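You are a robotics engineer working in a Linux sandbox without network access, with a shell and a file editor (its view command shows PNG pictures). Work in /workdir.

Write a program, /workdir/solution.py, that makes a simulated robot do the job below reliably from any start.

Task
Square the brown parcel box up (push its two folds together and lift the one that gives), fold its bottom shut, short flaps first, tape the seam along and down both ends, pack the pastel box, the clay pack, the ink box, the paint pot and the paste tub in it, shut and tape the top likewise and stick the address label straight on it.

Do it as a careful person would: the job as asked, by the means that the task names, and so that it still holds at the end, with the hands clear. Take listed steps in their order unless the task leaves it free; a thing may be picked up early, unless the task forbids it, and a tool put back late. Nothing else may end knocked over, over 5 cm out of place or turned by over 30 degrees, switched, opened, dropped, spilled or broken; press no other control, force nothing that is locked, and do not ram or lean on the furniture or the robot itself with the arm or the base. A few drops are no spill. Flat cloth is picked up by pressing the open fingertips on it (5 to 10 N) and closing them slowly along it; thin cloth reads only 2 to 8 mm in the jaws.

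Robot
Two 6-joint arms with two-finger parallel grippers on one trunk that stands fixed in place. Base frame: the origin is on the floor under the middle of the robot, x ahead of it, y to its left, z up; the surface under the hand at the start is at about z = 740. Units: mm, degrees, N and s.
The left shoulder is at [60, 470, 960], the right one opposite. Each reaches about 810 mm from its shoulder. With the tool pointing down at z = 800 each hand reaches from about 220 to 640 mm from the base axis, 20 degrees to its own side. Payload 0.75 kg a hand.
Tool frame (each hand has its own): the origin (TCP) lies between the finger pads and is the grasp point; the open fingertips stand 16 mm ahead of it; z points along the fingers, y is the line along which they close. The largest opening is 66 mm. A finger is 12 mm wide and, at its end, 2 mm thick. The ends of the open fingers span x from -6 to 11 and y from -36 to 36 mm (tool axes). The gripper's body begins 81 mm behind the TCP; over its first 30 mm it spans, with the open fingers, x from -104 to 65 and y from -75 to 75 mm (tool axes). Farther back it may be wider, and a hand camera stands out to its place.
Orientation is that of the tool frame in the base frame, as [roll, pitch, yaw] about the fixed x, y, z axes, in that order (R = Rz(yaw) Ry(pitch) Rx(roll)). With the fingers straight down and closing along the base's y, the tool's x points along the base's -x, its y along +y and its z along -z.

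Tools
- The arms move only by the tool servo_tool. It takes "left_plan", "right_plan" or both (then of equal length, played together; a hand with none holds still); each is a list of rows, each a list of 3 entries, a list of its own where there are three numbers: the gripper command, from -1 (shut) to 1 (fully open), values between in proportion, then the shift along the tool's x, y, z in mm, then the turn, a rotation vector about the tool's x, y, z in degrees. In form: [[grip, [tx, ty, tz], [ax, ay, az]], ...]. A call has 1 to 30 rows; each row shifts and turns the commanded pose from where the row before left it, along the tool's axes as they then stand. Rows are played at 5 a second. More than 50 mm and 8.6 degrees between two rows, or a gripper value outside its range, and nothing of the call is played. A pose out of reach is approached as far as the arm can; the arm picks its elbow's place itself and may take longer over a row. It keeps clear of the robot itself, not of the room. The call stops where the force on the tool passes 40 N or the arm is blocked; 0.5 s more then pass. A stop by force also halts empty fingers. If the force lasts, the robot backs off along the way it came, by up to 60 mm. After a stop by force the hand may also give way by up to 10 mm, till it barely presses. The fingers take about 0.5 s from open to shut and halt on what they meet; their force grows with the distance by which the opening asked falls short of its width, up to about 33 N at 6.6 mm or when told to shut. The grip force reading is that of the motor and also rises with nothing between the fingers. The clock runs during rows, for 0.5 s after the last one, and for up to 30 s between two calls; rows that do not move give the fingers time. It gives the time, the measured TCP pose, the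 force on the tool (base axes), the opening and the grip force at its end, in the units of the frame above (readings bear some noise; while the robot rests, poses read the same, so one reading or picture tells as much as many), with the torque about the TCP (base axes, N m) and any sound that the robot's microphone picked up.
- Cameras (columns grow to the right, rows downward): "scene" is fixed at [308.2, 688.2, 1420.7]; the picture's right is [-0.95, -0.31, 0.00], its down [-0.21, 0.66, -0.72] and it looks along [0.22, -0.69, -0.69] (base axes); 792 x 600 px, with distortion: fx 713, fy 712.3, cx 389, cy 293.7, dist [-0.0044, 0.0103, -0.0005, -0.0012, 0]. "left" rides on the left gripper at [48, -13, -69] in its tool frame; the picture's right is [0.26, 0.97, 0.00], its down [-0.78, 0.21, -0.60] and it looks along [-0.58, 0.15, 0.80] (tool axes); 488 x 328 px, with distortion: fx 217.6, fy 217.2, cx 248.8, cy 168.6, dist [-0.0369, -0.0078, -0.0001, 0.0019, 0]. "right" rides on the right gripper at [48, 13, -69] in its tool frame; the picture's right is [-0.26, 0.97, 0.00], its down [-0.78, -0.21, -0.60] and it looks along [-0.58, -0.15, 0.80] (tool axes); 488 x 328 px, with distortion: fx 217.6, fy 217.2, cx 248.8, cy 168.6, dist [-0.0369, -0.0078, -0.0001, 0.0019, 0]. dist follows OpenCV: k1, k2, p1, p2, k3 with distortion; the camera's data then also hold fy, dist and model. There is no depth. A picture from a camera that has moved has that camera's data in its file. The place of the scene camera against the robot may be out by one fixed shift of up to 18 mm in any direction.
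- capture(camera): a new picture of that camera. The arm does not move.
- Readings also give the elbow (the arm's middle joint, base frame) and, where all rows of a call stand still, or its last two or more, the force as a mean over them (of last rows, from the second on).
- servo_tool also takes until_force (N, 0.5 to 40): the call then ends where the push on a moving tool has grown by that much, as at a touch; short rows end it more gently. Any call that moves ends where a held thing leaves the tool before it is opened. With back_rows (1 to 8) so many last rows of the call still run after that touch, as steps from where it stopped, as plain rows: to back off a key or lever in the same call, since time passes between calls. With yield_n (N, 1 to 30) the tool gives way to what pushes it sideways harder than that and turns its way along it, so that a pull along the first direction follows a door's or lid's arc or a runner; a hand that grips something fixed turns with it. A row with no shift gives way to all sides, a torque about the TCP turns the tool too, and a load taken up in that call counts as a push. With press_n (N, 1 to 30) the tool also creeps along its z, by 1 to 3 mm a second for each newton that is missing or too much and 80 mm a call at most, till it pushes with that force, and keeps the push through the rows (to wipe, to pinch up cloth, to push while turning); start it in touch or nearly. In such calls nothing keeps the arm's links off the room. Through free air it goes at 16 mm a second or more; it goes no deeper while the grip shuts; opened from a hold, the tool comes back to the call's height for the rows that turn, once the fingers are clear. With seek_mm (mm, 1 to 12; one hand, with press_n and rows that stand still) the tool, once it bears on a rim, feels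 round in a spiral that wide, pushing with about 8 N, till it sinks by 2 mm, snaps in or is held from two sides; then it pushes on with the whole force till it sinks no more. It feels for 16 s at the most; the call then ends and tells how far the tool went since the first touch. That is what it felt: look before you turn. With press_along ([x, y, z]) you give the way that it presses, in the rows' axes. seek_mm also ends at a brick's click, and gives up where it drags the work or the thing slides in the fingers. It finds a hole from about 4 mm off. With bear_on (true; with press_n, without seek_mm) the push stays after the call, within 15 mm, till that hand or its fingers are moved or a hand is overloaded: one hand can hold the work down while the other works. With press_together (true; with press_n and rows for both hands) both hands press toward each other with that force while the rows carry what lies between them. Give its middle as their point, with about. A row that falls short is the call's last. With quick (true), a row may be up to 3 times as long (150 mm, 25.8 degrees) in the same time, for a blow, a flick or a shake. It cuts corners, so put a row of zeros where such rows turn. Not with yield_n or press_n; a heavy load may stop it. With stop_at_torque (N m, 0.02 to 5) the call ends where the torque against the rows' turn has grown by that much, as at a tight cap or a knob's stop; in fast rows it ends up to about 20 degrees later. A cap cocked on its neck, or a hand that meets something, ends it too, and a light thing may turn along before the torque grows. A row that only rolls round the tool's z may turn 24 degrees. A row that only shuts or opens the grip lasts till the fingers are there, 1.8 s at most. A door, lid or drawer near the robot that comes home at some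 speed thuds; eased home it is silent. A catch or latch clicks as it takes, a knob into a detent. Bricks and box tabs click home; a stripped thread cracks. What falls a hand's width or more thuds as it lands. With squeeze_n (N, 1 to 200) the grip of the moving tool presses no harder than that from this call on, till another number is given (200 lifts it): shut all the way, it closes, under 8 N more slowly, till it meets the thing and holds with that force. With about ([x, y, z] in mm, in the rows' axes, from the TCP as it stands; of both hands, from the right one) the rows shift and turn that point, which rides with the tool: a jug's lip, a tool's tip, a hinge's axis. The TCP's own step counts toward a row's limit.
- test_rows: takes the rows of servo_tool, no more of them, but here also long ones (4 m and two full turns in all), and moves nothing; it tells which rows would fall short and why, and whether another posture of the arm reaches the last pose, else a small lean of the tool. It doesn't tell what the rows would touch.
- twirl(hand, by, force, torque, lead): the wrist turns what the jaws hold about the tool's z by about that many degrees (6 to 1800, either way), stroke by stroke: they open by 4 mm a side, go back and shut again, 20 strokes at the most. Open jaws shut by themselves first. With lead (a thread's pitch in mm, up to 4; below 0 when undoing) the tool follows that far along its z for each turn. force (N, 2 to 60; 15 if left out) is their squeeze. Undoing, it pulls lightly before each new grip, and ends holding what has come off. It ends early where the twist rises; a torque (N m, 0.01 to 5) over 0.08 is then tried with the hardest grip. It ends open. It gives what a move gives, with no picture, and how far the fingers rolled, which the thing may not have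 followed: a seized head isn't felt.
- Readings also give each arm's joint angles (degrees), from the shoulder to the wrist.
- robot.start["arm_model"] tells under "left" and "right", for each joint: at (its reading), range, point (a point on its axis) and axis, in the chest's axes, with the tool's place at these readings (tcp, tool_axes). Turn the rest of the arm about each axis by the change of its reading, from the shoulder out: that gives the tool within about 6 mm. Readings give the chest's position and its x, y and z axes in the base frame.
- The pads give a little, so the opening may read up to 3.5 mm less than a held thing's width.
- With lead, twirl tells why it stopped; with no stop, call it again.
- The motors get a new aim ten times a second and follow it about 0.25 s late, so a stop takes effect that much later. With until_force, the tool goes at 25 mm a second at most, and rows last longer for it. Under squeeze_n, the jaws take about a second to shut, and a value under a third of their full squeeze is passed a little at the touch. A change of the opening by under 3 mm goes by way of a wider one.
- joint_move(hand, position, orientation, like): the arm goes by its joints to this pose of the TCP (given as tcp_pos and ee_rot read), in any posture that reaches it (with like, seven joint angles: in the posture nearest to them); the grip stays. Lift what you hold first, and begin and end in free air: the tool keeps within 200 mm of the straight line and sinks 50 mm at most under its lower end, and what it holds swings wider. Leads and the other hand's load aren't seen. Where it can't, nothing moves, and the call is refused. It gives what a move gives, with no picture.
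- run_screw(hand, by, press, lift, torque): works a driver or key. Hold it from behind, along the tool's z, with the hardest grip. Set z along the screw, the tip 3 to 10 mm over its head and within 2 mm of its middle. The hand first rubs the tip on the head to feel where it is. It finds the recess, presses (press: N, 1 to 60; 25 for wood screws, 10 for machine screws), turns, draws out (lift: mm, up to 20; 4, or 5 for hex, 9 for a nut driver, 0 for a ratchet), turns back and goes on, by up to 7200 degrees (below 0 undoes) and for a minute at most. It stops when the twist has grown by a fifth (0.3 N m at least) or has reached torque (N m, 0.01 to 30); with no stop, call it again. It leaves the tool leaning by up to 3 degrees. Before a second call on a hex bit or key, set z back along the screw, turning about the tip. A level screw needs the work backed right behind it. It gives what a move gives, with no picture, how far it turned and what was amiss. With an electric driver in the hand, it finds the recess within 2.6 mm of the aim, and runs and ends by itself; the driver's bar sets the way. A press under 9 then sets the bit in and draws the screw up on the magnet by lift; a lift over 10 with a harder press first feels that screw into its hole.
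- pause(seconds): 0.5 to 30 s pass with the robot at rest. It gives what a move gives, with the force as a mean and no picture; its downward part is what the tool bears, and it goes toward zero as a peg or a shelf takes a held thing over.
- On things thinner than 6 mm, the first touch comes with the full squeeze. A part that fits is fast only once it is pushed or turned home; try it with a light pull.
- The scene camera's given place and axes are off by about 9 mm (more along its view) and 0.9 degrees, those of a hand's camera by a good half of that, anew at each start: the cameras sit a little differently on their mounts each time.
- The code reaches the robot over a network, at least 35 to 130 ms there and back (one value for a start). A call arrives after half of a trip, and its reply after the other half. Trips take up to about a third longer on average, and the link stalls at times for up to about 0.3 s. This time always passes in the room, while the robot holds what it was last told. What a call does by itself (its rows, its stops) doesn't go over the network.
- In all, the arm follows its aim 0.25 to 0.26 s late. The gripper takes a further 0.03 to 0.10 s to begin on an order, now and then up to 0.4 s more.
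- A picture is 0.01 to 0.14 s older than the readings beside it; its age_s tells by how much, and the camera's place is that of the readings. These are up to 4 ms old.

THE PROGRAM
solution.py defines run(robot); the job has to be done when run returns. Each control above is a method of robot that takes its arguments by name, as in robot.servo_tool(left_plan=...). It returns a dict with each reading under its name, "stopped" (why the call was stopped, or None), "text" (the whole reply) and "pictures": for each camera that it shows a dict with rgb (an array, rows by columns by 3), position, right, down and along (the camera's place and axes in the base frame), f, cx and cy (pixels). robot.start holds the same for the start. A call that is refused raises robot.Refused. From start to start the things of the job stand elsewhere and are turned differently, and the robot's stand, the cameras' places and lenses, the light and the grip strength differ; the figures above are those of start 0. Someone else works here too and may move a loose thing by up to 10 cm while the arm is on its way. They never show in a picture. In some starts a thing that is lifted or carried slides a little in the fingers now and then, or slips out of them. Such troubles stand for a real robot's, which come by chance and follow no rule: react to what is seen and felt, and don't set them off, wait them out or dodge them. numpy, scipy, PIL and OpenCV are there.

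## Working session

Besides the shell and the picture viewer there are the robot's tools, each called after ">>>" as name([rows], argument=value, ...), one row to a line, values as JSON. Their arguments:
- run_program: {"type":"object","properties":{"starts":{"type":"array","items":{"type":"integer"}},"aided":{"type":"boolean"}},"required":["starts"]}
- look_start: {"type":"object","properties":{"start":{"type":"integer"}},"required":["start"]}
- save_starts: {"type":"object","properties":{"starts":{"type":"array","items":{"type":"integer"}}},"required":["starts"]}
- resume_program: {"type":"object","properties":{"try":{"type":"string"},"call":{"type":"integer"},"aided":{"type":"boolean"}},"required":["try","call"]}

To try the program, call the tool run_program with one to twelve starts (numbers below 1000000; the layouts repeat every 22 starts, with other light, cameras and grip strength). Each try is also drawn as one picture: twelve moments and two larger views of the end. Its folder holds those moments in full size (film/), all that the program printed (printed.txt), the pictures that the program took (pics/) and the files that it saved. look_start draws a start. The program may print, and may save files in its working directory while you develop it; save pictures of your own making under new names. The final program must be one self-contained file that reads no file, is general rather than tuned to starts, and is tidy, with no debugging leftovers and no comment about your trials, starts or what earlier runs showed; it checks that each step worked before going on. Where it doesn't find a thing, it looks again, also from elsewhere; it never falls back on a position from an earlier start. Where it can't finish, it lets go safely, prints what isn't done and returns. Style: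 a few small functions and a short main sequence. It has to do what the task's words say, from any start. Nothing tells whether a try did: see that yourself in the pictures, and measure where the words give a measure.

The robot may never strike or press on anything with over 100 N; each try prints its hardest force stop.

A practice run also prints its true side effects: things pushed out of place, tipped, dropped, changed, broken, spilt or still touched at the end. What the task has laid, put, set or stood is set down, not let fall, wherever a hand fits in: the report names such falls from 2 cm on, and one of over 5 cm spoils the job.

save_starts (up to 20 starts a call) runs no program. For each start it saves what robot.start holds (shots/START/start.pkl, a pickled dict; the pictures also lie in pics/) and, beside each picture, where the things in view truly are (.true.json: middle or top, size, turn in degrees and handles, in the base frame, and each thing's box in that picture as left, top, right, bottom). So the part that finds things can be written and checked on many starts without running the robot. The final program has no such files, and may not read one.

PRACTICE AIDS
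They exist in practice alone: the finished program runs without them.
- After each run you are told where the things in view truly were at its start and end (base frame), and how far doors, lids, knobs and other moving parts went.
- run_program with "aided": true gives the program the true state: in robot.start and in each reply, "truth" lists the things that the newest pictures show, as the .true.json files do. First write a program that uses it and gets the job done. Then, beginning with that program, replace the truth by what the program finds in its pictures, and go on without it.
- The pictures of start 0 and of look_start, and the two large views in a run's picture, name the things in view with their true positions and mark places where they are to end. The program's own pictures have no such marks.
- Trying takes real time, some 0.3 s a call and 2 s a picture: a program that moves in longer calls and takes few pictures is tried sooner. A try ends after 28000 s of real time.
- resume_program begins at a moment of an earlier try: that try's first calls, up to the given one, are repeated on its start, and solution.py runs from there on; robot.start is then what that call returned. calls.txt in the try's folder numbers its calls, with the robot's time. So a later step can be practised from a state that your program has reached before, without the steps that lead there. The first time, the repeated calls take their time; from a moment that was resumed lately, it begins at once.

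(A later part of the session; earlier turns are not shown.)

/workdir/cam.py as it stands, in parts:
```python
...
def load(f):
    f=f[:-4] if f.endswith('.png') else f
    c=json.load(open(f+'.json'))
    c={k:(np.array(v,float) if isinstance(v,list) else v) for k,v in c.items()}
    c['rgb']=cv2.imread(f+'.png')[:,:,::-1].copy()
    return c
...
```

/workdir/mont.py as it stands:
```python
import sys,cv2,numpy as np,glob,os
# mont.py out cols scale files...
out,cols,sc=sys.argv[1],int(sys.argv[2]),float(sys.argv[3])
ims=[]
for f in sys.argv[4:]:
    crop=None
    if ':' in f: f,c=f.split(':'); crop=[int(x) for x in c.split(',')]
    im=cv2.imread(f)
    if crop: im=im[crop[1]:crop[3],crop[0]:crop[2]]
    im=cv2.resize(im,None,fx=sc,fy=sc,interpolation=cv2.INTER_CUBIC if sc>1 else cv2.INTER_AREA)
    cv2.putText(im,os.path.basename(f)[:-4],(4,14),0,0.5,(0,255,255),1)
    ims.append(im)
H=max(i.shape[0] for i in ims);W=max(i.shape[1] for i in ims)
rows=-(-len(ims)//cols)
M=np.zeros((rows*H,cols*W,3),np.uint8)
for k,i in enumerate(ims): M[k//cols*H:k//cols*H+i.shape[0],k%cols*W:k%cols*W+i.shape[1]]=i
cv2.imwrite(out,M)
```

View /workdir/v/a.png

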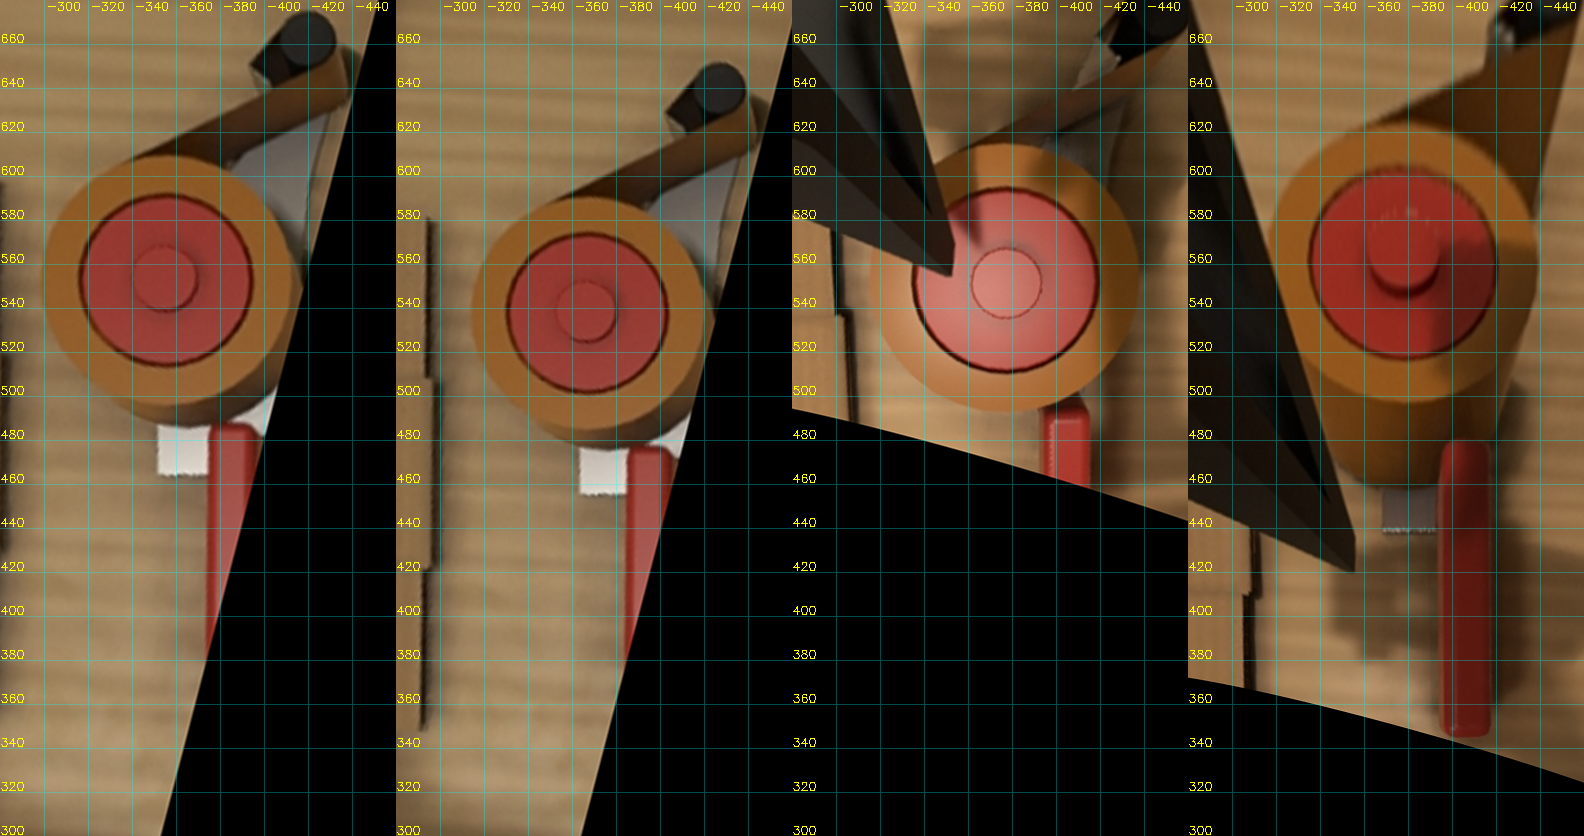

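```bash
cd /workdir; cat > lib0.py <<'E'
import numpy as np, cv2, math, pickle, os
from scipy.spatial.transform import Rotation as Rot
np.set_printoptions(precision=1,suppress=True,linewidth=160)
def rv(v): return Rot.from_rotvec(np.radians(v)).as_matrix()
def Rz(a): return rv([0,0,a])
def Ry(a): return rv([0,a,0])
def Rx(a): return rv([a,0,0])
def logd(R): return np.degrees(Rot.from_matrix(R).as_rotvec())
def V(*a): return np.array(a,float)
def unit(v): v=np.asarray(v,float); return v/np.linalg.norm(v)
DOWN=np.diag([-1.,1,-1])
def frame(z,y=None,x=None):
    z=unit(z)
    if y is not None:
        y=unit(np.asarray(y,float)-z*np.dot(y,z)); x=np.cross(y,z)
    else:
        x=unit(np.asarray(x,float)-z*np.dot(x,z)); y=np.cross(z,x)
    return np.array([x,y,z]).T
def pose(r,h): return np.array(r[h+'_tcp_pos'],float),Rot.from_euler('xyz',r[h+'_ee_rot'],degrees=True).as_matrix()
SH={'left':V(60,470,960),'right':V(60,-470,960)}
LO=V(-175,-104,2,-175,-105,-175);HI=V(175,70,178,175,126,175)
def chain(h,q):
    s=-1 if h=='left' else 1
    R1=Rz(s*q[0]);R2=R1@Ry(q[1]);el=SH[h]+R2@V(59.55,0,300)
    R3=R2@Ry(q[2]);w=el+R3@V(0,0,300);R4=R3@Rz(s*q[3]);R5=R4@Ry(q[4]);R6=R5@Rz(s*q[5])
    return el,w,w+R6@V(0,0,199.8),R6
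def fk(h,q): return chain(h,q)[2:]
def ik(h,p,R,flip=False):
    s=-1 if h=='left' else 1
    w=np.asarray(p,float)-R[:,2]*199.8-SH[h]
    a=math.degrees(math.atan2(w[1],w[0]));r=math.hypot(w[0],w[1]);d=np.linalg.norm(w)
    L1=math.hypot(59.55,300);b=math.degrees(math.atan2(59.55,300))
    c=(d*d-L1*L1-9e4)/(600*L1)
    if c>1: return None
    e=math.degrees(math.acos(c))
    q2=math.degrees(math.atan2(r,w[2])-math.atan2(300*math.sin(math.radians(e)),L1+300*c))-b
    q3=e+b
    M=(Rz(a)@Ry(q2+q3)).T@R
    q4=math.degrees(math.atan2(M[1,2],M[0,2]));q5=math.degrees(math.acos(np.clip(M[2,2],-1,1)));q6=math.degrees(math.atan2(M[2,1],-M[2,0]))
    if flip: q4,q5,q6=(q4+360)%360-180,-q5,(q6+360)%360-180
    return V(s*a,q2,q3,s*q4,q5,s*q6)
def reach(h,p,R): return np.linalg.norm(np.asarray(p,float)-R[:,2]*199.8-SH[h])
def joints(r,h): return np.delete(np.array(r[h+'_joint angles']),2)
class Bot:
    def __init__(s,robot,state=None):
        s.robot=robot;s.r=robot.start;s.n=0
        s.cmd={h:pose(s.r,h) for h in SH};s.g={h:1. for h in SH}
        if state: s.cmd,s.g,s.n=pickle.load(open(f'/workdir/runs/{state[0]}/state.pkl','rb'))[state[1]]
        s.states={}
    def done(s,r):
        s.n+=1
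        if 'clock' in r: s.r=r
        s.last=r
        s.states[s.n]=(dict(s.cmd),dict(s.g),s.n);pickle.dump(s.states,open('state.pkl','wb'))
        return r
    def pose(s,h): return pose(s.r,h)
    def move(s,left=None,right=None,step=45,turn=8,**kw):
        ways={h:(w if isinstance(w,list) else [w]) for h,w in(('left',left),('right',right)) if w is not None}
        N=max(len(w) for w in ways.values());P={h:[] for h in ways};cur={h:(*s.cmd[h],s.g[h]) for h in ways}
        for i in range(N):
            tg={};n=1
            for h,w in ways.items():
                t=w[min(i,len(w)-1)];p,R,g=cur[h]
                q=p if t[0] is None else np.array(t[0],float);S=R if len(t)<2 or t[1] is None else t[1];g=t[2] if len(t)>2 else g
                tg[h]=(q,S,g);n=max(n,math.ceil(max(np.linalg.norm(q-p)/step,np.linalg.norm(logd(R.T@S))/turn)-1e-6))
            for h in ways:
                p,R,_=cur[h];q,S,g=tg[h];a=logd(R.T@S)
                for k in range(1,n+1): P[h].append((p+(q-p)*k/n,R@rv(a*k/n),g))
                cur[h]=tg[h]
        M=len(next(iter(P.values())))
        for i in range(0,M,30):
            plans={}
            for h in ways:
                p,R=s.cmd[h];rows=[]
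                for q,S,g in P[h][i:i+30]:
                    if reach(h,q,S)>604: print('OUT OF REACH',h,q,reach(h,q,S))
                    rows.append([float(g),(R.T@(q-p)).tolist(),logd(R.T@S).tolist()]);p,R=q,S
                plans[h+'_plan']=rows;s.cmd[h]=(p,R);s.g[h]=g
            r=s.robot.servo_tool(**plans,**kw)
            if r['stopped']:
                print('  stopped:',r['stopped'])
                for h in ways: s.cmd[h]=(pose(r,h)[0],min(P[h][i:i+30],key=lambda t:np.linalg.norm(t[0]-pose(r,h)[0])+3*np.linalg.norm(logd(t[1].T@pose(r,h)[1])))[1])
            s.done(r)
            if r['stopped']: break
        return r
    def grip(s,h,g,**kw): return s.move(**{h:(None,None,g)},**kw)
    def pic(s,c='scene'): return s.done(s.robot.capture(camera=c))['pictures'][c]
    def pause(s,t): return s.done(s.robot.pause(seconds=t))
    def jm(s,h,p,R,like=None):
        kw={} if like is None else {'like':np.insert(like,2,0).tolist()}
        r=s.robot.joint_move(hand=h,position=list(map(float,p)),orientation=Rot.from_matrix(R).as_euler('xyz',degrees=True).tolist(),**kw)
        s.cmd[h]=(np.array(p,float),R);return s.done(r)
    def truth(s): return {t['name'].replace('brown parcel ',''):t for t in s.last.get('truth',s.r.get('truth',[]))} if hasattr(s,'last') else {t['name'].replace('brown parcel ',''):t for t in s.r.get('truth',[])}
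    def show(s,tag,hands='lr'):
        o=f'#{s.n} {tag} t{s.r["clock"]:.0f}'
        for h in SH:
            if h[0] in hands:
                p,R=s.pose(h);o+=f' {h[0]}:{p.round().astype(int)} e{(p-s.cmd[h][0]).round().astype(int)} F{np.round(s.r[h+"_contact_force"]).astype(int)} w{s.r[h+"_width"]:.0f}'
        T=s.truth()
        if 'box' in T: b=T['box'];o+=f' | box{[int(x) for x in b["centre"]]} y{b["yaw"]:.0f} t{b["tilt"]}'
        for k,t in sorted(T.items()):
            if k.startswith('box ') and 'now' in t: o+=' '+''.join(w[0] for w in k.split()[1:3])+f'{t["now"]:.0f}'
        print(o)
E
cat > solution.py <<'E'
import sys,time; sys.path.insert(0,'/workdir')
from lib0 import *
def run(robot):
    b=Bot(robot)
    print([np.round(fk(h,joints(b.r,h))[0]-b.pose(h)[0],1) for h in SH], ik('left',*b.pose('left')),joints(b.r,'left'))
    RL=Rx(-15)@DOWN; RR=Rx(20)@DOWN
    b.move(left=([465,115,830],RL,-1),right=([465,-315,850],RR,-1)); b.show('above')
    b.move(left=([465,110,745],RL),until_force=5); b.show('l touch')
    zl=b.pose('left')[0][2]
    b.move(right=([465,-315,740],RR),until_force=5); b.show('r touch')
    zr=b.pose('right')[0][2]
    b.pic('left');b.pic('right');b.pic()
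    b.move(left=([465,88,zl+4],RL),right=([465,-305,zr+4],RR),step=8); b.show('in'); b.pic()
    for a in (2,8,20,40,65,90):
        y=-135-160*np.cos(np.radians(a))+4; z=zr+4+140*np.sin(np.radians(a))
        if a>30: y=-135-140*np.cos(np.radians(a))-8
        b.move(right=([465,y,z],Rx(20+a*.3)@DOWN),step=10); b.show(f'a{a}'); b.pic()
    b.move(right=([465,y-80,z],None),step=10); b.show('rel'); b.pause(3); b.show('rel'); b.pic()
E
```

```text
(no output)
```

>>> run_program(starts=[38], aided=true)

```text
start 38: the program ran to its end; ended at 29 s after 23 calls; force stops 0; side effects: pc carton left is still touched; picture: runs/005_start38/film.png
truly, at the start (base frame, mm): brown parcel box middle [465.0, -25.0, 742.0], turned -90.0 degrees; pastel box middle [394.0, 222.0, 757.0], turned 172.0 degrees; brown parcel box inside top [425.0, -25.0, 823.0], turned -90.0 degrees; clay pack middle [450.0, 295.0, 760.0], turned 172.0 degrees; ink box middle [465.0, 374.0, 773.0], turned 172.0 degrees; paint pot middle [346.0, 309.0, 769.0], turned -98.0 degrees; paste tub middle [371.0, 386.0, 764.0], turned -98.0 degrees; address label middle [679.0, -180.0, 815.0], turned -90.0 degrees; brown parcel box front bottom flap middle [379.0, -25.0, 742.0], turned to 0.0 degrees (shut 90.0, open 0.0); brown parcel box left bottom flap middle [383.0, 5.0, 748.0], turned to 0.0 degrees (shut 90.0, open 0.0); brown parcel box back bottom flap middle [379.0, -185.0, 751.0], turned to 0.0 degrees (shut 90.0, open 0.0); brown parcel box left wall middle [465.0, 5.0, 748.0], turned to 2.0 degrees (shut 90.0, open 0.0); brown parcel box back wall middle [465.0, -185.0, 751.0], turned to 178.0 degrees (shut 90.0, open 0.0); brown parcel box left top flap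 middle [547.0, 5.0, 748.0], turned to 0.0 degrees (shut 90.0, open 0.0); brown parcel box front top flap middle [551.0, -25.0, 742.0], turned to 0.0 degrees (shut 90.0, open 0.0); goods tray middle [405.0, 301.0, 745.0], turned 172.0 degrees
truly, at the end (base frame, mm): brown parcel box middle [466.0, -19.0, 742.0], turned -90.0 degrees; pastel box middle [394.0, 222.0, 757.0], turned 172.0 degrees; brown parcel box inside top [426.0, -19.0, 823.0], turned -90.0 degrees; clay pack middle [450.0, 295.0, 760.0], turned 172.0 degrees; ink box middle [465.0, 374.0, 773.0], turned 172.0 degrees; paint pot middle [346.0, 309.0, 769.0], turned -98.0 degrees; paste tub middle [371.0, 386.0, 764.0], turned -98.0 degrees; address label middle [679.0, -180.0, 815.0], turned -90.0 degrees; brown parcel box left wall middle [466.0, 11.0, 748.0], turned to 2.0 degrees (shut 90.0, open 0.0); brown parcel box left bottom flap middle [383.0, 11.0, 748.0], turned to 0.0 degrees (shut 90.0, open 0.0); brown parcel box left top flap middle [548.0, 10.0, 748.0], turned to 0.0 degrees (shut 90.0, open 0.0); brown parcel box front bottom flap middle [379.0, -19.0, 742.0], turned to 0.0 degrees (shut 90.0, open 0.0); brown parcel box front top flap middle [552.0, -20.0, 742.0], turned to 0.0 degrees (shut 90.0, open 0.0); brown parcel box back wall middle [465.0, -179.0, 751.0], turned to 178.0 degrees (shut 90.0, open 0.0); brown parcel box back top flap middle [551.0, -180.0, 751.0], turned to 0.0 degrees (shut 90.0, open 0.0); brown parcel box back bottom flap middle [378.0, -179.0, 751.0], turned to 0.0 degrees (shut 90.0, open 0.0)
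truly, parts that move: brown parcel box front bottom flap turns from 90 (shut) to 0 (open) degrees: 0 at the start, 0 to 0 on the way, 0 at the end; brown parcel box left bottom flap turns from 90 (shut) to 0 (open) degrees: 0 at the start, 0 to 0 on the way, 0 at the end; brown parcel box back bottom flap turns from 90 (shut) to 0 (open) degrees: 0 at the start, 0 to 0 on the way, 0 at the end; brown parcel box left wall turns from 90 (shut) to 0 (open) degrees: 2 at the start, 2 to 2 on the way, 2 at the end; brown parcel box back wall turns from 90 (shut) to 0 (open) degrees: 178 at the start, 178 to 178 on the way, 178 at the end; brown parcel box left top flap turns from 90 (shut) to 0 (open) degrees: 0 at the start, 0 to 0 on the way, 0 at the end; brown parcel box front top flap turns from 90 (shut) to 0 (open) degrees: 0 at the start, 0 to 0 on the way, 0 at the end; brown parcel box back top flap turns from 90 (shut) to 0 (open) degrees: 0 at the start, 0 to 0 on the way, 0 at the end
[array([0. , 0.2, 0. ]), array([ 0. , -0. , -0.2])] [39.3  2.  84.4 -0.1 94.4 39.1] [39.3  2.  84.4 -0.1 94.5 39.1]
#1 above t2 l:[465 117 832] e[0 2 2] F[-4  3  1] w0 r:[ 466 -314  854] e[0 1 4] F[-2  0  1] w0 | box[465, -25, 742] y-90 t0 bb0 bt0 bw178 fb0 lb0 lt0 lw2
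  stopped: stopped in row 2 (left hand): the force on the tool changed by as much as was asked; the commanded pose now lies on the row's line, as far along as the tool got
#2 l touch t7 l:[466 112 756] e[0 0 0] F[-1  1  1] w0 r:[ 465 -314  853] e[0 0 3] F[0 0 0] w0 | box[465, -25, 742] y-90 t0 bt0 bw178 fb0 ft0 lb0 lt0 lw2
  stopped: stopped in row 3 (right hand): the force on the tool changed by as much as was asked; the commanded pose now lies on the row's line, as far along as the tool got
#3 r touch t11 l:[466 112 756] e[0 0 0] F[-1  0  1] w0 r:[ 464 -313  761] e[0 0 0] F[-1  0 -2] w0 | box[465, -25, 742] y-90 t0 bb0 bt0 bw178 fb0 lb0 lt0 lw2
#7 in t13 l:[465  89 764] e[0 1 3] F[-4  4  2] w0 r:[ 464 -307  763] e[-1 -2 -2] F[-1 -1 -2] w0 | box[465, -25, 742] y-90 t0 bw178 fb0 ft0 lb0 lt0 lw2 rb-0 rw2
#9 a2 t14 l:[465  89 764] e[0 1 3] F[-4  4  1] w0 r:[ 463 -297  766] e[-2 -6 -4] F[ 0 -2 -2] w0 | box[465, -20, 742] y-90 t0 bw178 fb0 ft0 lb0 lt0 lw2 rb-0 rw2
#11 a8 t15 l:[466  89 764] e[1 1 4] F[-5  4  1] w0 r:[ 462 -289  782] e[-3  0 -3] F[ 2  1 -3] w0 | box[465, -19, 742] y-90 t0 bw178 fb0 ft0 lb0 lt0 lw2 rb-0 rw2
#13 a20 t17 l:[466  89 764] e[1 1 4] F[-4  3  2] w0 r:[ 463 -282  809] e[-2 -1 -4] F[ 1  1 -3] w0 | box[465, -19, 742] y-90 t0 bw178 fb0 ft0 lb0 lt0 lw2 rb-0 rw2
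#15 a40 t19 l:[466  89 764] e[1 1 4] F[-5  2  2] w0 r:[ 464 -254  852] e[-1 -3 -4] F[ 1  1 -2] w0 | box[465, -19, 742] y-90 t0 bb0 bw178 fb0 ft0 lb0 lt0 lw2 rb-0 rw2
#17 a65 t21 l:[466  89 764] e[1 1 4] F[-3  3  1] w0 r:[ 464 -206  888] e[-2 -4 -4] F[ 0  1 -2] w0 | box[465, -19, 742] y-90 t0 bb0 bt0 bw178 fb0 ft0 lb0 lt0 lw2 rw2
#19 a90 t23 l:[466  89 764] e[1 1 4] F[-4  3  1] w0 r:[ 466 -148  912] e[ 1 -5  7] F[-3 -2  0] w0 | box[466, -19, 742] y-90 t0 bb0 bt0 bw178 fb0 ft0 lb0 lt0 lw2 rw2
#21 rel t25 l:[466  89 764] e[1 1 4] F[-3  3  2] w0 r:[ 467 -225  903] e[ 2 -2 -2] F[ 6  2 -2] w0 | box[466, -19, 742] y-90 t0 bt0 bw178 fb0 ft0 lb0 lt0 lw2 rb-0 rw2
#22 rel t29 l:[466  89 764] e[1 1 3] F[-2  2  3] w0 r:[ 466 -225  903] e[ 1 -2 -2] F[ 4  1 -2] w0 | box[466, -19, 742] y-90 t0 bt0 bw178 fb0 ft0 lb0 lt0 lw2 rb-0 rw2
```

```bash
cd /workdir; P=runs/005_start38/pics; ls $P/*.png; S=($(ls $P/*_scene.png)); python3 mont.py v/a.png 3 1 $(ls $P/*left.png|tail -1) $(ls $P/*right.png|tail -1) ${S[1]}:150,50,640,378 ${S[2]}:150,50,640,378 ${S[3]}:150,50,640,378 ${S[4]}:150,50,640,378
```

```text
runs/005_start38/pics/000_left.png
runs/005_start38/pics/000_right.png
runs/005_start38/pics/000_scene.png
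runs/005_start38/pics/005_left.png
runs/005_start38/pics/006_right.png
runs/005_start38/pics/007_scene.png
runs/005_start38/pics/009_scene.png
runs/005_start38/pics/011_scene.png
runs/005_start38/pics/013_scene.png
runs/005_start38/pics/015_scene.png
runs/005_start38/pics/017_scene.png
runs/005_start38/pics/019_scene.png
runs/005_start38/pics/021_scene.png
runs/005_start38/pics/025_scene.png
```

View /workdir/v/a.png

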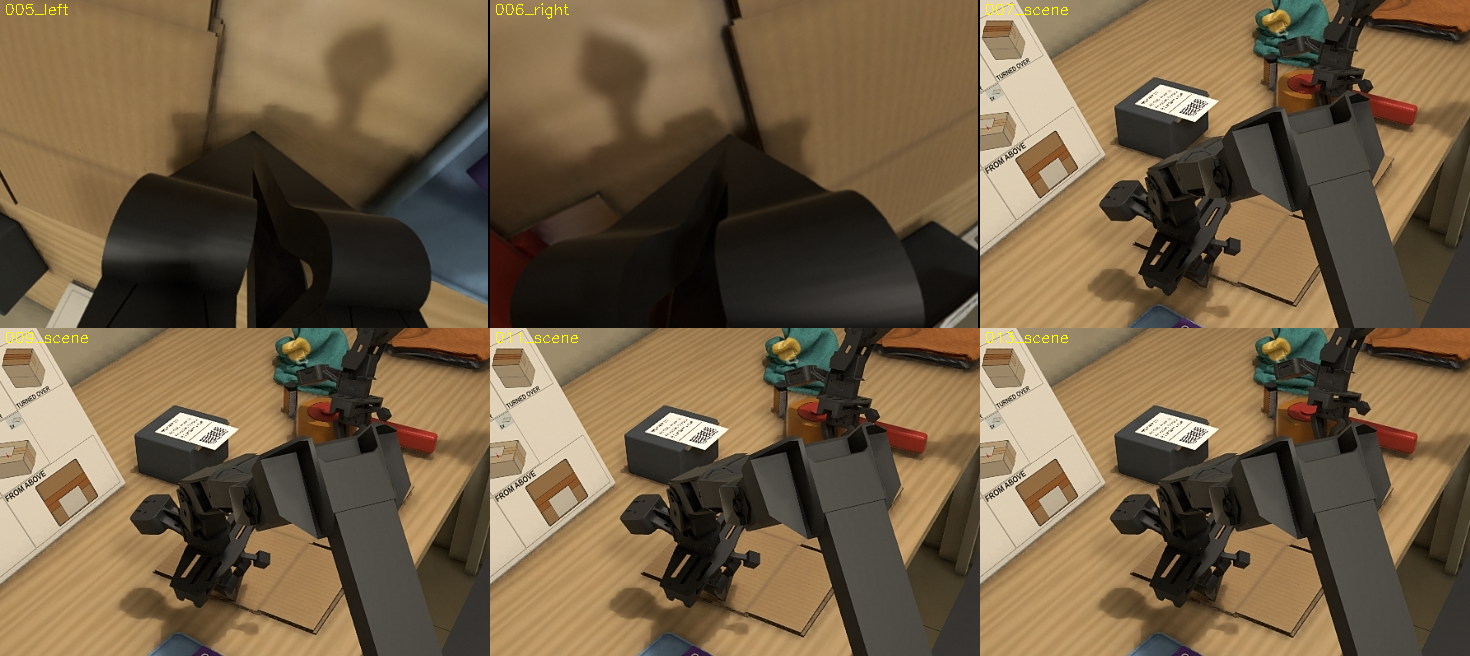

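```bash
cd /workdir; cat > solution.py <<'E'
import sys,time; sys.path.insert(0,'/workdir')
from lib0 import *
def run(robot):
    b=Bot(robot)
    RL=Rx(-15)@Rz(-90)@DOWN; RR=Rx(25)@Rz(90)@DOWN
    b.move(left=([465,110,800],RL,0),right=([465,-320,820],RR,0)); b.show('above')
    b.move(left=([465,110,745],RL),until_force=5); b.show('l touch')
    zl=b.pose('left')[0][2]
    b.move(right=([465,-320,740],RR),until_force=5); b.show('r touch')
    zr=b.pose('right')[0][2]
    b.pic('left');b.pic('right');b.pic()
    b.move(left=([465,92,zl],RL),right=([465,-305,zr+2],RR),step=8); b.show('in'); b.pic('right')
    b.move(right=([465,-285,zr+2],RR),step=5); b.show('in'); b.pic('right')
    for a in (5,12,20,40,65,90):
        y=-135-160*np.cos(np.radians(a))+14; z=zr+2+150*np.sin(np.radians(a))
        if a>30: y=-135-140*np.cos(np.radians(a))-8
        b.move(right=([465,y,z],Rx(25+a*.3)@Rz(90)@DOWN),step=10); b.show(f'a{a}'); b.pic('right')
    b.pic()
    b.move(right=([465,y-80,z],None),step=10); b.show('rel'); b.pause(3); b.show('rel'); b.pic()
E
```

```text
(no output)
```

>>> run_program(starts=[33], aided=true)

```text
start 33: the program ran to its end; ended at 29 s after 26 calls; force stops 0; side effects: pc carton left is still touched; picture: runs/006_start33/film.png
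truly, at the start (base frame, mm): brown parcel box middle [465.0, -25.0, 742.0], turned -90.0 degrees; pastel box middle [524.0, 411.0, 757.0], turned 19.0 degrees; brown parcel box inside top [425.0, -25.0, 823.0], turned -90.0 degrees; clay pack middle [508.0, 320.0, 760.0], turned 19.0 degrees; ink box middle [529.0, 243.0, 773.0], turned 19.0 degrees; paint pot middle [607.0, 355.0, 769.0], turned 109.0 degrees; paste tub middle [619.0, 274.0, 764.0], turned 109.0 degrees; address label middle [679.0, -180.0, 815.0], turned -90.0 degrees; goods tray middle [550.0, 335.0, 745.0], turned 19.0 degrees; brown parcel box front bottom flap middle [379.0, -25.0, 742.0], turned to 0.0 degrees (shut 90.0, open 0.0); brown parcel box left bottom flap middle [383.0, 5.0, 748.0], turned to 0.0 degrees (shut 90.0, open 0.0); brown parcel box back bottom flap middle [379.0, -185.0, 751.0], turned to 0.0 degrees (shut 90.0, open 0.0); brown parcel box right bottom flap middle [383.0, -215.0, 745.0], turned to -0.0 degrees (shut 90.0, open 0.0); brown parcel box left wall middle [465.0, 5.0, 748.0], turned to 2.0 degrees (shut 90.0, open 0.0); brown parcel box back wall middle [465.0, -185.0, 751.0], turned to 178.0 degrees (shut 90.0, open 0.0); brown parcel box right wall middle [465.0, -215.0, 745.0], turned to 2.0 degrees (shut 90.0, open 0.0)
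truly, at the end (base frame, mm): brown parcel box middle [465.0, -25.0, 742.0], turned -90.0 degrees; pastel box middle [524.0, 411.0, 757.0], turned 19.0 degrees; brown parcel box inside top [425.0, -25.0, 823.0], turned -90.0 degrees; clay pack middle [508.0, 320.0, 760.0], turned 19.0 degrees; ink box middle [529.0, 243.0, 773.0], turned 19.0 degrees; paint pot middle [607.0, 355.0, 769.0], turned 109.0 degrees; paste tub middle [619.0, 274.0, 764.0], turned 109.0 degrees; address label middle [679.0, -180.0, 815.0], turned -90.0 degrees; brown parcel box left wall middle [465.0, 5.0, 748.0], turned to 2.0 degrees (shut 90.0, open 0.0); brown parcel box left top flap middle [547.0, 5.0, 748.0], turned to 0.0 degrees (shut 90.0, open 0.0); brown parcel box left bottom flap middle [383.0, 5.0, 748.0], turned to 0.0 degrees (shut 90.0, open 0.0); brown parcel box front top flap middle [551.0, -25.0, 742.0], turned to 0.0 degrees (shut 90.0, open 0.0); brown parcel box front bottom flap middle [379.0, -25.0, 742.0], turned to 0.0 degrees (shut 90.0, open 0.0); brown parcel box back wall middle [465.0, -185.0, 751.0], turned to 178.0 degrees (shut 90.0, open 0.0); brown parcel box right wall middle [465.0, -215.0, 745.0], turned to 2.0 degrees (shut 90.0, open 0.0); brown parcel box back bottom flap middle [379.0, -185.0, 751.0], turned to 0.0 degrees (shut 90.0, open 0.0)
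truly, parts that move: brown parcel box front bottom flap turns from 90 (shut) to 0 (open) degrees: 0 at the start, 0 to 0 on the way, 0 at the end; brown parcel box left bottom flap turns from 90 (shut) to 0 (open) degrees: 0 at the start, 0 to 0 on the way, 0 at the end; brown parcel box back bottom flap turns from 90 (shut) to 0 (open) degrees: 0 at the start, 0 to 0 on the way, 0 at the end; brown parcel box right bottom flap turns from 90 (shut) to 0 (open) degrees: -0 at the start, -0 to -0 on the way, -0 at the end; brown parcel box left wall turns from 90 (shut) to 0 (open) degrees: 2 at the start, 2 to 2 on the way, 2 at the end; brown parcel box back wall turns from 90 (shut) to 0 (open) degrees: 178 at the start, 178 to 178 on the way, 178 at the end; brown parcel box right wall turns from 90 (shut) to 0 (open) degrees: 2 at the start, 2 to 2 on the way, 2 at the end; brown parcel box left top flap turns from 90 (shut) to 0 (open) degrees: 0 at the start, 0 to 0 on the way, 0 at the end
#1 above t3 l:[464 113 802] e[-1  3  2] F[-4  3  2] w33 r:[ 461 -317  818] e[-4  3 -2] F[-4 -1  1] w33 | box[465, -25, 742] y-90 t0 bw178 lb0 lt0 lw2 rb-0 rt-0 rw2
  stopped: stopped in row 2 (left hand): the force on the tool changed by as much as was asked; the commanded pose now lies on the row's line, as far along as the tool got
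#2 l touch t6 l:[466 111 756] e[0 0 0] F[-2  2  0] w33 r:[ 462 -316  818] e[-3  4 -2] F[-3  0  0] w33 | box[465, -25, 742] y-90 t0 bw178 lb0 lt0 lw2 rb-0 rt-0 rw2
  stopped: stopped in row 2 (right hand): the force on the tool changed by as much as was asked; the commanded pose now lies on the row's line, as far along as the tool got
#3 r touch t9 l:[466 111 756] e[0 0 0] F[-2  3  0] w33 r:[ 462 -311  777] e[0 0 0] F[ 2  1 -2] w33 | box[465, -25, 742] y-90 t0 bw178 lb0 lt0 lw2 rb-0 rt-0 rw2
#7 in t11 l:[465  92 759] e[0 0 3] F[-4  4  1] w33 r:[ 461 -312  777] e[-4 -7 -2] F[-1 -1 -2] w33 | box[465, -25, 742] y-90 t0 bw178 lb0 lt0 lw2 rb-0 rt-0 rw2
#9 in t12 l:[465  92 759] e[0 0 3] F[-4  4  2] w33 r:[ 463 -290  782] e[-2 -5  3] F[-2 -1  2] w33 | box[465, -25, 742] y-90 t0 bw178 lb0 lt0 lw2 rb-0 rt-0 rw2
#11 a5 t14 l:[465  92 759] e[0 0 3] F[-4  4  1] w33 r:[ 460 -287  786] e[-5 -7 -6] F[-1  0 -2] w33 | box[465, -25, 742] y-90 t0 bw178 lb0 lt0 lw2 rb-0 rt-0 rw2
#13 a12 t15 l:[466  92 759] e[1 0 3] F[-4  3  2] w33 r:[ 461 -283  806] e[-4 -5 -5] F[ 2  1 -3] w33 | box[465, -25, 742] y-90 t0 bw178 lb0 lt0 lw2 rb-0 rt-0 rw2
#15 a20 t16 l:[466  92 759] e[1 0 3] F[-4  4  2] w33 r:[ 461 -278  825] e[-4 -6 -6] F[ 1  1 -3] w33 | box[465, -25, 742] y-90 t0 bw178 lb0 lt0 lw2 rb-0 rt-0 rw2
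#17 a40 t18 l:[466  92 759] e[1 0 3] F[-3  4  1] w33 r:[ 462 -259  870] e[-3 -9 -6] F[ 0  0 -4] w33 | box[465, -25, 742] y-90 t0 bw178 fb0 ft0 lb0 lt0 lw2 rb-0 rw2
#19 a65 t20 l:[466  92 759] e[1 0 3] F[-2  2  2] w33 r:[ 462 -210  908] e[-3 -8 -7] F[ 0 -1 -3] w33 | box[465, -25, 742] y-90 t0 bb0 bw178 fb0 ft0 lb0 lt0 lw2 rb-0
#21 a90 t23 l:[466  92 759] e[1 0 3] F[-2  2  2] w33 r:[ 463 -151  935] e[-2 -8  6] F[-4 -2  0] w33 | box[465, -25, 742] y-90 t0 bb0 bt0 bw178 fb0 ft0 lb0 lt0 lw2
#24 rel t25 l:[466  92 759] e[1 0 3] F[-2  3  1] w33 r:[ 467 -229  927] e[ 2 -6 -2] F[ 5  0 -2] w33 | box[465, -25, 742] y-90 t0 bt0 bw178 fb0 ft0 lb0 lt0 lw2 rw2
#25 rel t29 l:[466  92 759] e[1 0 2] F[-1  2  2] w33 r:[ 466 -229  927] e[ 1 -6 -3] F[ 5  2 -2] w33 | box[465, -25, 742] y-90 t0 bb0 bw178 fb0 ft0 lb0 lt0 lw2 rw2
```

```bash
cd /workdir; P=runs/006_start33/pics;  S=($(ls $P/*_scene.png)); python3 mont.py v/a.png 2 1.5 $(ls $P/*right.png|sed -n 2p) ${S[1]}:150,200,640,528
```

```text
(no output)
```

View /workdir/v/a.png

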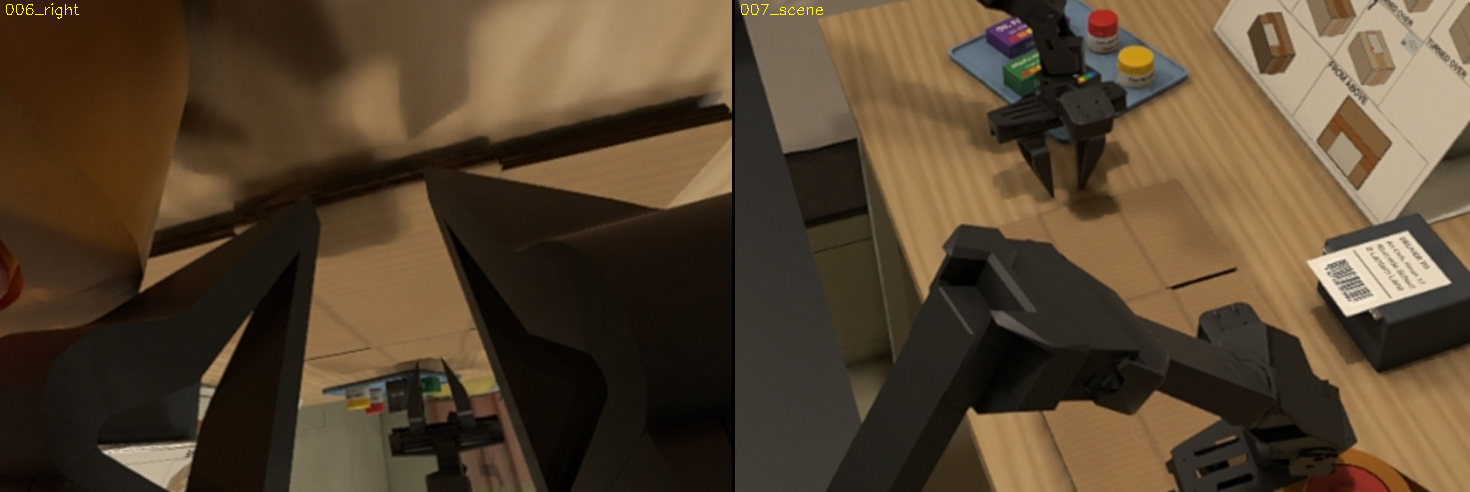

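```bash
cd /workdir; cat >> lib0.py <<'E'
import builtins
_log=open('log.txt','w',buffering=1) if os.path.basename(os.getcwd())!='workdir' else None
def print(*a): builtins.print(*a,file=_log)
E
sed -i "s/print('  stopped:',r\['stopped'\])/print('  stopped:',r['stopped'][:70])/" lib0.py
cat > last.sh <<'E'
#!/bin/bash
ls -d /workdir/runs/* | sort | tail -1
E
chmod +x last.sh
cat > solution.py <<'E'
import sys,time; sys.path.insert(0,'/workdir')
from lib0 import *
def run(robot):
    b=Bot(robot)
    R=Rx(10)@Rz(90)@DOWN
    b.move(right=([450,-150,790],R,1))
    b.move(right=([450,-150,750],R),until_force=5); b.show('touch','r')
    z=b.pose('right')[0][2]
    b.move(right=[([450,-150,z-6],R),([430,-100,z-6],R)],step=10); b.show('drag','r')
    b.move(right=([430,-100,z+40],R)); b.show('up','r')
    x,y0,_=b.truth()['box']['centre'];dy=y0+25
    RL=Rx(-15)@Rz(-90)@DOWN; RR=Rx(25)@Rz(90)@DOWN
    b.move(left=([x,105+dy,800],RL,-.4),right=([x,-325+dy,820],RR,-.4)); b.show('above')
    b.move(left=([x,105+dy,745],RL),until_force=5); b.show('l touch')
    zl=b.pose('left')[0][2]
    b.move(right=([x,-325+dy,740],RR),until_force=5); b.show('r touch')
    zr=b.pose('right')[0][2]
    b.move(left=([x,92+dy,zl],RL),right=([x,-305+dy,zr+2],RR),step=8); b.show('in'); b.pic('right')
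    b.move(right=([x,-285+dy,zr+2],RR),step=5); b.show('in'); b.pic('right')
    for a in (5,12,20,40,65,90):
        y=-135-160*np.cos(np.radians(a))+14; z=zr+2+150*np.sin(np.radians(a))
        if a>30: y=-135-140*np.cos(np.radians(a))-8
        b.move(right=([x,y+dy,z],Rx(25+a*.3)@Rz(90)@DOWN),step=10); b.show(f'a{a}')
    b.pic()
    b.move(right=([x,y-80+dy,z],None),step=10); b.show('rel'); b.pause(3); b.show('rel'); b.pic()
E
```

```text
(no output)
```

>>> run_program(starts=[33], aided=true)

```text
start 33: the program ran to its end; ended at 35 s after 21 calls; force stops 0; side effects: pc carton right is still touched; pc carton back is still touched; pc carton left is still touched; picture: runs/007_start33/film.png
truly, at the start (base frame, mm): brown parcel box middle [465.0, -25.0, 742.0], turned -90.0 degrees; pastel box middle [524.0, 411.0, 757.0], turned 19.0 degrees; brown parcel box inside top [425.0, -25.0, 823.0], turned -90.0 degrees; clay pack middle [508.0, 320.0, 760.0], turned 19.0 degrees; ink box middle [529.0, 243.0, 773.0], turned 19.0 degrees; paint pot middle [607.0, 355.0, 769.0], turned 109.0 degrees; paste tub middle [619.0, 274.0, 764.0], turned 109.0 degrees; address label middle [679.0, -180.0, 815.0], turned -90.0 degrees; goods tray middle [550.0, 335.0, 745.0], turned 19.0 degrees; brown parcel box front bottom flap middle [379.0, -25.0, 742.0], turned to 0.0 degrees (shut 90.0, open 0.0); brown parcel box left bottom flap middle [383.0, 5.0, 748.0], turned to 0.0 degrees (shut 90.0, open 0.0); brown parcel box back bottom flap middle [379.0, -185.0, 751.0], turned to 0.0 degrees (shut 90.0, open 0.0); brown parcel box right bottom flap middle [383.0, -215.0, 745.0], turned to -0.0 degrees (shut 90.0, open 0.0);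 brown parcel box left wall middle [465.0, 5.0, 748.0], turned to 2.0 degrees (shut 90.0, open 0.0); brown parcel box back wall middle [465.0, -185.0, 751.0], turned to 178.0 degrees (shut 90.0, open 0.0); brown parcel box right wall middle [465.0, -215.0, 745.0], turned to 2.0 degrees (shut 90.0, open 0.0)
truly, at the end (base frame, mm): brown parcel box middle [464.0, 53.0, 784.0], turned -90.0 degrees; pastel box middle [524.0, 411.0, 757.0], turned 19.0 degrees; brown parcel box inside top [424.0, 84.0, 859.0], turned -90.0 degrees; clay pack middle [508.0, 320.0, 760.0], turned 19.0 degrees; ink box middle [529.0, 243.0, 773.0], turned 19.0 degrees; paint pot middle [607.0, 355.0, 769.0], turned 109.0 degrees; paste tub middle [619.0, 274.0, 764.0], turned 109.0 degrees; address label middle [679.0, -180.0, 815.0], turned -90.0 degrees; brown parcel box left wall middle [464.0, 83.0, 778.0], turned to 2.1 degrees (shut 90.0, open 0.0); brown parcel box right wall middle [463.0, -122.0, 860.0], turned to 2.0 degrees (shut 90.0, open 0.0); brown parcel box left top flap middle [546.0, 83.0, 778.0], turned to 0.0 degrees (shut 90.0, open 0.0); brown parcel box left bottom flap middle [381.0, 83.0, 778.0], turned to 0.0 degrees (shut 90.0, open 0.0); brown parcel box right bottom flap middle [381.0, -121.0, 859.0], turned to 0.1 degrees (shut 90.0, open 0.0); brown parcel box back wall middle [464.0, -91.0, 854.0], turned to 178.0 degrees (shut 90.0, open 0.0); brown parcel box right top flap middle [546.0, -121.0, 859.0], turned to 0.0 degrees (shut 90.0, open 0.0); brown parcel box front top flap middle [550.0, 53.0, 784.0], turned to 0.0 degrees (shut 90.0, open 0.0)
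truly, parts that move: brown parcel box front bottom flap turns from 90 (shut) to 0 (open) degrees: 0 at the start, 0 to 0 on the way, 0 at the end; brown parcel box left bottom flap turns from 90 (shut) to 0 (open) degrees: 0 at the start, 0 to 0 on the way, 0 at the end; brown parcel box back bottom flap turns from 90 (shut) to 0 (open) degrees: 0 at the start, 0 to 0 on the way, 0 at the end; brown parcel box right bottom flap turns from 90 (shut) to 0 (open) degrees: -0 at the start, -0 to 0.1 on the way, 0.1 at the end; brown parcel box left wall turns from 90 (shut) to 0 (open) degrees: 2 at the start, 2 to 2.1 on the way, 2.1 at the end; brown parcel box back wall turns from 90 (shut) to 0 (open) degrees: 178 at the start, 178 to 178 on the way, 178 at the end; brown parcel box right wall turns from 90 (shut) to 0 (open) degrees: 2 at the start, 2 to 2 on the way, 2 at the end; brown parcel box back top flap turns from 90 (shut) to 0 (open) degrees: 0 at the start, 0 to 0 on the way, 0 at the end
```

```bash
cd /workdir; cat $(./last.sh)/log.txt
```

```text
  stopped: stopped in row 1 (right hand): the force on the tool changed by as muc
#2 touch t5 r:[ 449 -148  770] e[0 0 0] F[-1  0  1] w66 | box[465, -24, 746] y-90 t2 bb0 bt0 bw178 fb0 lw2 rb0 rt0 rw2
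#3 drag t7 r:[ 435 -104  771] e[ 5 -4  6] F[-4 -4  3] w66 | box[444, 10, 745] y-85 t2 bb0 bt0 bw178 fb0 lw2 rb0 rt0 rw2
#4 up t8 r:[ 426 -105  798] e[ -4  -5 -12] F[-1  0 -2] w66 | box[444, 9, 742] y-86 t0 bb0 bt0 bw178 fb0 lw2 rb0 rt0 rw2
#5 above t11 l:[444 143 801] e[0 4 1] F[-3  3  1] w20 r:[ 444 -291  813] e[ 0  0 -7] F[ 4  1 -2] w20 | box[444, 9, 742] y-86 t0 bb0 bw178 lb0 lt0 lw2 rb0 rw2
  stopped: stopped in row 2 (left hand): the force on the tool changed by as much
#6 l touch t14 l:[446 141 756] e[0 0 0] F[-3  2  4] w20 r:[ 444 -292  813] e[ 0 -1 -7] F[1 1 0] w20 | box[444, 9, 742] y-86 t0 bw178 ft0 lb0 lt0 lw2 rb0 rw2
  stopped: stopped in row 2 (right hand): the force on the tool changed by as muc
#7 r touch t18 l:[446 141 757] e[0 0 0] F[0 1 0] w20 r:[ 446 -291  759] e[0 0 0] F[0 0 5] w20 | box[444, 9, 742] y-86 t0 bw178 lb0 lt0 lw2 rb0 rt0 rw2
#8 in t19 l:[444 127 761] e[0 1 4] F[-3  3  1] w20 r:[ 440 -275  759] e[-4 -4 -2] F[-2  0  0] w20 | box[444, 9, 742] y-86 t0 bb0 bw178 lb0 lt0 lw2 rb0 rw2
#10 in t21 l:[447 130 761] e[3 4 4] F[-4  5  4] w20 r:[ 445 -264  761] e[  1 -12   0] F[-4 -6  2] w20 | box[444, 16, 742] y-88 t0 bw178 ft0 lb0 lt0 lw2 rb0 rt0 rw2
#12 a5 t22 l:[449 132 761] e[5 6 4] F[-4  7  4] w20 r:[ 442 -261  763] e[ -2 -14 -11] F[ 2 -6 -4] w20 | box[445, 19, 742] y-89 t0 bw178 ft0 lb0 lt0 lw2 rb0 rt0 rw2
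#13 a12 t23 l:[451 134 760] e[7 8 4] F[-3  7  5] w20 r:[ 446 -259  781] e[  2 -15 -10] F[ 4 -5 -3] w20 | box[447, 21, 747] y-89 t3 bw178 ft0 lb0 lt0 lw2 rb0 rt0 rw2
#14 a20 t24 l:[451 135 761] e[7 9 4] F[-4  8  6] w20 r:[ 447 -256  801] e[  3 -19 -11] F[ 2 -8 -3] w20 | box[447, 22, 753] y-89 t6 bw178 ft0 lb0 lt0 lw2 rb0 rt0 rw2
#15 a40 t26 l:[455 140 761] e[11 14  4] F[-4  9  8] w20 r:[ 453 -244  846] e[  9 -28 -11] F[  2 -12   1] w20 | box[451, 28, 767] y-89 t13 bw178 ft0 lb0 lt0 lw2 rb0 rt0 rw2
#16 a65 t28 l:[461 149 760] e[17 23  4] F[-2 13 10] w20 r:[ 475 -224  891] e[ 31 -55  -6] F[  0 -21   5] w20 | box[460, 40, 780] y-87 t20 bw178 ft0 lb0 lt0 lw2 rb0 rt0 rw2
  stopped: stopped in row 3 (right hand): the arm was blocked (hand on something 
#17 a90 t29 l:[463 152 761] e[19 26  4] F[0 1 5] w20 r:[ 481 -219  899] e[0 0 0] F[2 0 0] w20 | box[464, 44, 782] y-86 t22 bw178 ft0 lb0 lt0 lw2 rb0 rt0 rw2
#19 rel t31 l:[469 159 761] e[25 33  4] F[0 5 5] w20 r:[ 463 -209  905] e[ 19 -20  -6] F[ 5 -8  2] w20 | box[463, 52, 784] y-90 t23 bw178 ft0 lb0 lt0 lw2 rb0 rt0 rw2
#20 rel t35 l:[469 160 761] e[25 34  4] F[0 5 5] w20 r:[ 462 -208  905] e[ 18 -19  -5] F[ 4 -8  3] w20 | box[464, 53, 784] y-90 t23 bw178 ft0 lb0 lt0 lw2 rb0 rt0 rw2
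```

```bash
cd /workdir; cat > solution.py <<'E'
import sys,time; sys.path.insert(0,'/workdir')
from lib0 import *
def run(robot):
    b=Bot(robot,('007_start33',4))
    x=444;dy=34
    RL=Rx(-4)@Rz(-86)@DOWN; RR=Rx(4)@Rz(94)@DOWN
    u=Rz(4)@V(0,1,0);c=V(444,9,0)
    L=lambda d,z:c+u*(110+d)+V(0,0,z)
    Rr=lambda d,z:c-u*(270+d)+V(0,0,z)
    b.move(left=(L(20,800),RL,-.4),right=(Rr(25,800),RR,-.4)); b.show('above')
    b.move(left=(L(20,745),RL),until_force=5); b.show('l touch')
    zl=b.pose('left')[0][2]
    b.move(right=(Rr(25,745),RR),until_force=5); b.show('r touch')
    zr=b.pose('right')[0][2]
    for d in (6,-5,-15,-25,-35,-45,-55,-65):
        b.move(left=(L(d,zl),RL),right=(Rr(d,zr+2),RR),step=5); b.show(f'in{d}')
        print('   ',b.r['left_ee_rot'],b.r['right_ee_rot'])
        if b.truth()['box left wall']['now']>8: break
    b.pic('right');b.pic('left');b.pic()
E
```

```text
(no output)
```

>>> resume_program(try="007_start33", call=4, aided=true)

```text
start 33: the program ran to its end; ended at 27 s after 14 calls; force stops 1, the hardest at 40 N; side effects: pc carton is still touched; pc carton back is still touched; pc carton left is still touched; picture: runs/008_start33/film.png
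truly, at the start (base frame, mm): brown parcel box middle [465.0, -25.0, 742.0], turned -90.0 degrees; pastel box middle [524.0, 411.0, 757.0], turned 19.0 degrees; brown parcel box inside top [425.0, -25.0, 823.0], turned -90.0 degrees; clay pack middle [508.0, 320.0, 760.0], turned 19.0 degrees; ink box middle [529.0, 243.0, 773.0], turned 19.0 degrees; paint pot middle [607.0, 355.0, 769.0], turned 109.0 degrees; paste tub middle [619.0, 274.0, 764.0], turned 109.0 degrees; address label middle [679.0, -180.0, 815.0], turned -90.0 degrees; goods tray middle [550.0, 335.0, 745.0], turned 19.0 degrees; brown parcel box front bottom flap middle [379.0, -25.0, 742.0], turned to 0.0 degrees (shut 90.0, open 0.0); brown parcel box left bottom flap middle [383.0, 5.0, 748.0], turned to 0.0 degrees (shut 90.0, open 0.0); brown parcel box back bottom flap middle [379.0, -185.0, 751.0], turned to 0.0 degrees (shut 90.0, open 0.0); brown parcel box right bottom flap middle [383.0, -215.0, 745.0], turned to -0.0 degrees (shut 90.0, open 0.0); brown parcel box left wall middle [465.0, 5.0, 748.0], turned to 2.0 degrees (shut 90.0, open 0.0); brown parcel box back wall middle [465.0, -185.0, 751.0], turned to 178.0 degrees (shut 90.0, open 0.0); brown parcel box right wall middle [465.0, -215.0, 745.0], turned to 2.0 degrees (shut 90.0, open 0.0)
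truly, at the end (base frame, mm): brown parcel box middle [483.0, 4.0, 742.0], turned -89.0 degrees; pastel box middle [524.0, 411.0, 757.0], turned 19.0 degrees; brown parcel box inside top [443.0, 3.0, 823.0], turned -89.0 degrees; clay pack middle [508.0, 320.0, 760.0], turned 19.0 degrees; ink box middle [529.0, 243.0, 773.0], turned 19.0 degrees; paint pot middle [607.0, 355.0, 769.0], turned 109.0 degrees; paste tub middle [619.0, 274.0, 764.0], turned 109.0 degrees; address label middle [679.0, -180.0, 815.0], turned -90.0 degrees; brown parcel box left wall middle [482.0, 34.0, 748.0], turned to 2.0 degrees (shut 90.0, open 0.0); brown parcel box right wall middle [487.0, -186.0, 745.0], turned to 2.0 degrees (shut 90.0, open 0.0); brown parcel box left top flap middle [564.0, 36.0, 748.0], turned to 0.0 degrees (shut 90.0, open 0.0); brown parcel box back wall middle [486.0, -156.0, 751.0], turned to 178.0 degrees (shut 90.0, open 0.0); brown parcel box right bottom flap middle [404.0, -188.0, 745.0], turned to 0.1 degrees (shut 90.0, open 0.0); red tape gun middle [496.0, -390.0, 769.0], turned 0.0 degrees; brown parcel box right top flap middle [569.0, -184.0, 745.0], turned to 0.0 degrees (shut 90.0, open 0.0); brown parcel box left bottom flap middle [400.0, 32.0, 748.0], turned to 0.0 degrees (shut 90.0, open 0.0)
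truly, parts that move: brown parcel box front bottom flap turns from 90 (shut) to 0 (open) degrees: 0 at the start, 0 to 0 on the way, 0 at the end; brown parcel box left bottom flap turns from 90 (shut) to 0 (open) degrees: 0 at the start, 0 to 0 on the way, 0 at the end; brown parcel box back bottom flap turns from 90 (shut) to 0 (open) degrees: 0 at the start, 0 to 0 on the way, 0 at the end; brown parcel box right bottom flap turns from 90 (shut) to 0 (open) degrees: -0 at the start, -0 to 0.1 on the way, 0.1 at the end; brown parcel box left wall turns from 90 (shut) to 0 (open) degrees: 2 at the start, 2 to 2 on the way, 2 at the end; brown parcel box back wall turns from 90 (shut) to 0 (open) degrees: 178 at the start, 178 to 178 on the way, 178 at the end; brown parcel box right wall turns from 90 (shut) to 0 (open) degrees: 2 at the start, 2 to 2 on the way, 2 at the end; brown parcel box back top flap turns from 90 (shut) to 0 (open) degrees: 0 at the start, 0 to 0 on the way, 0 at the end
```

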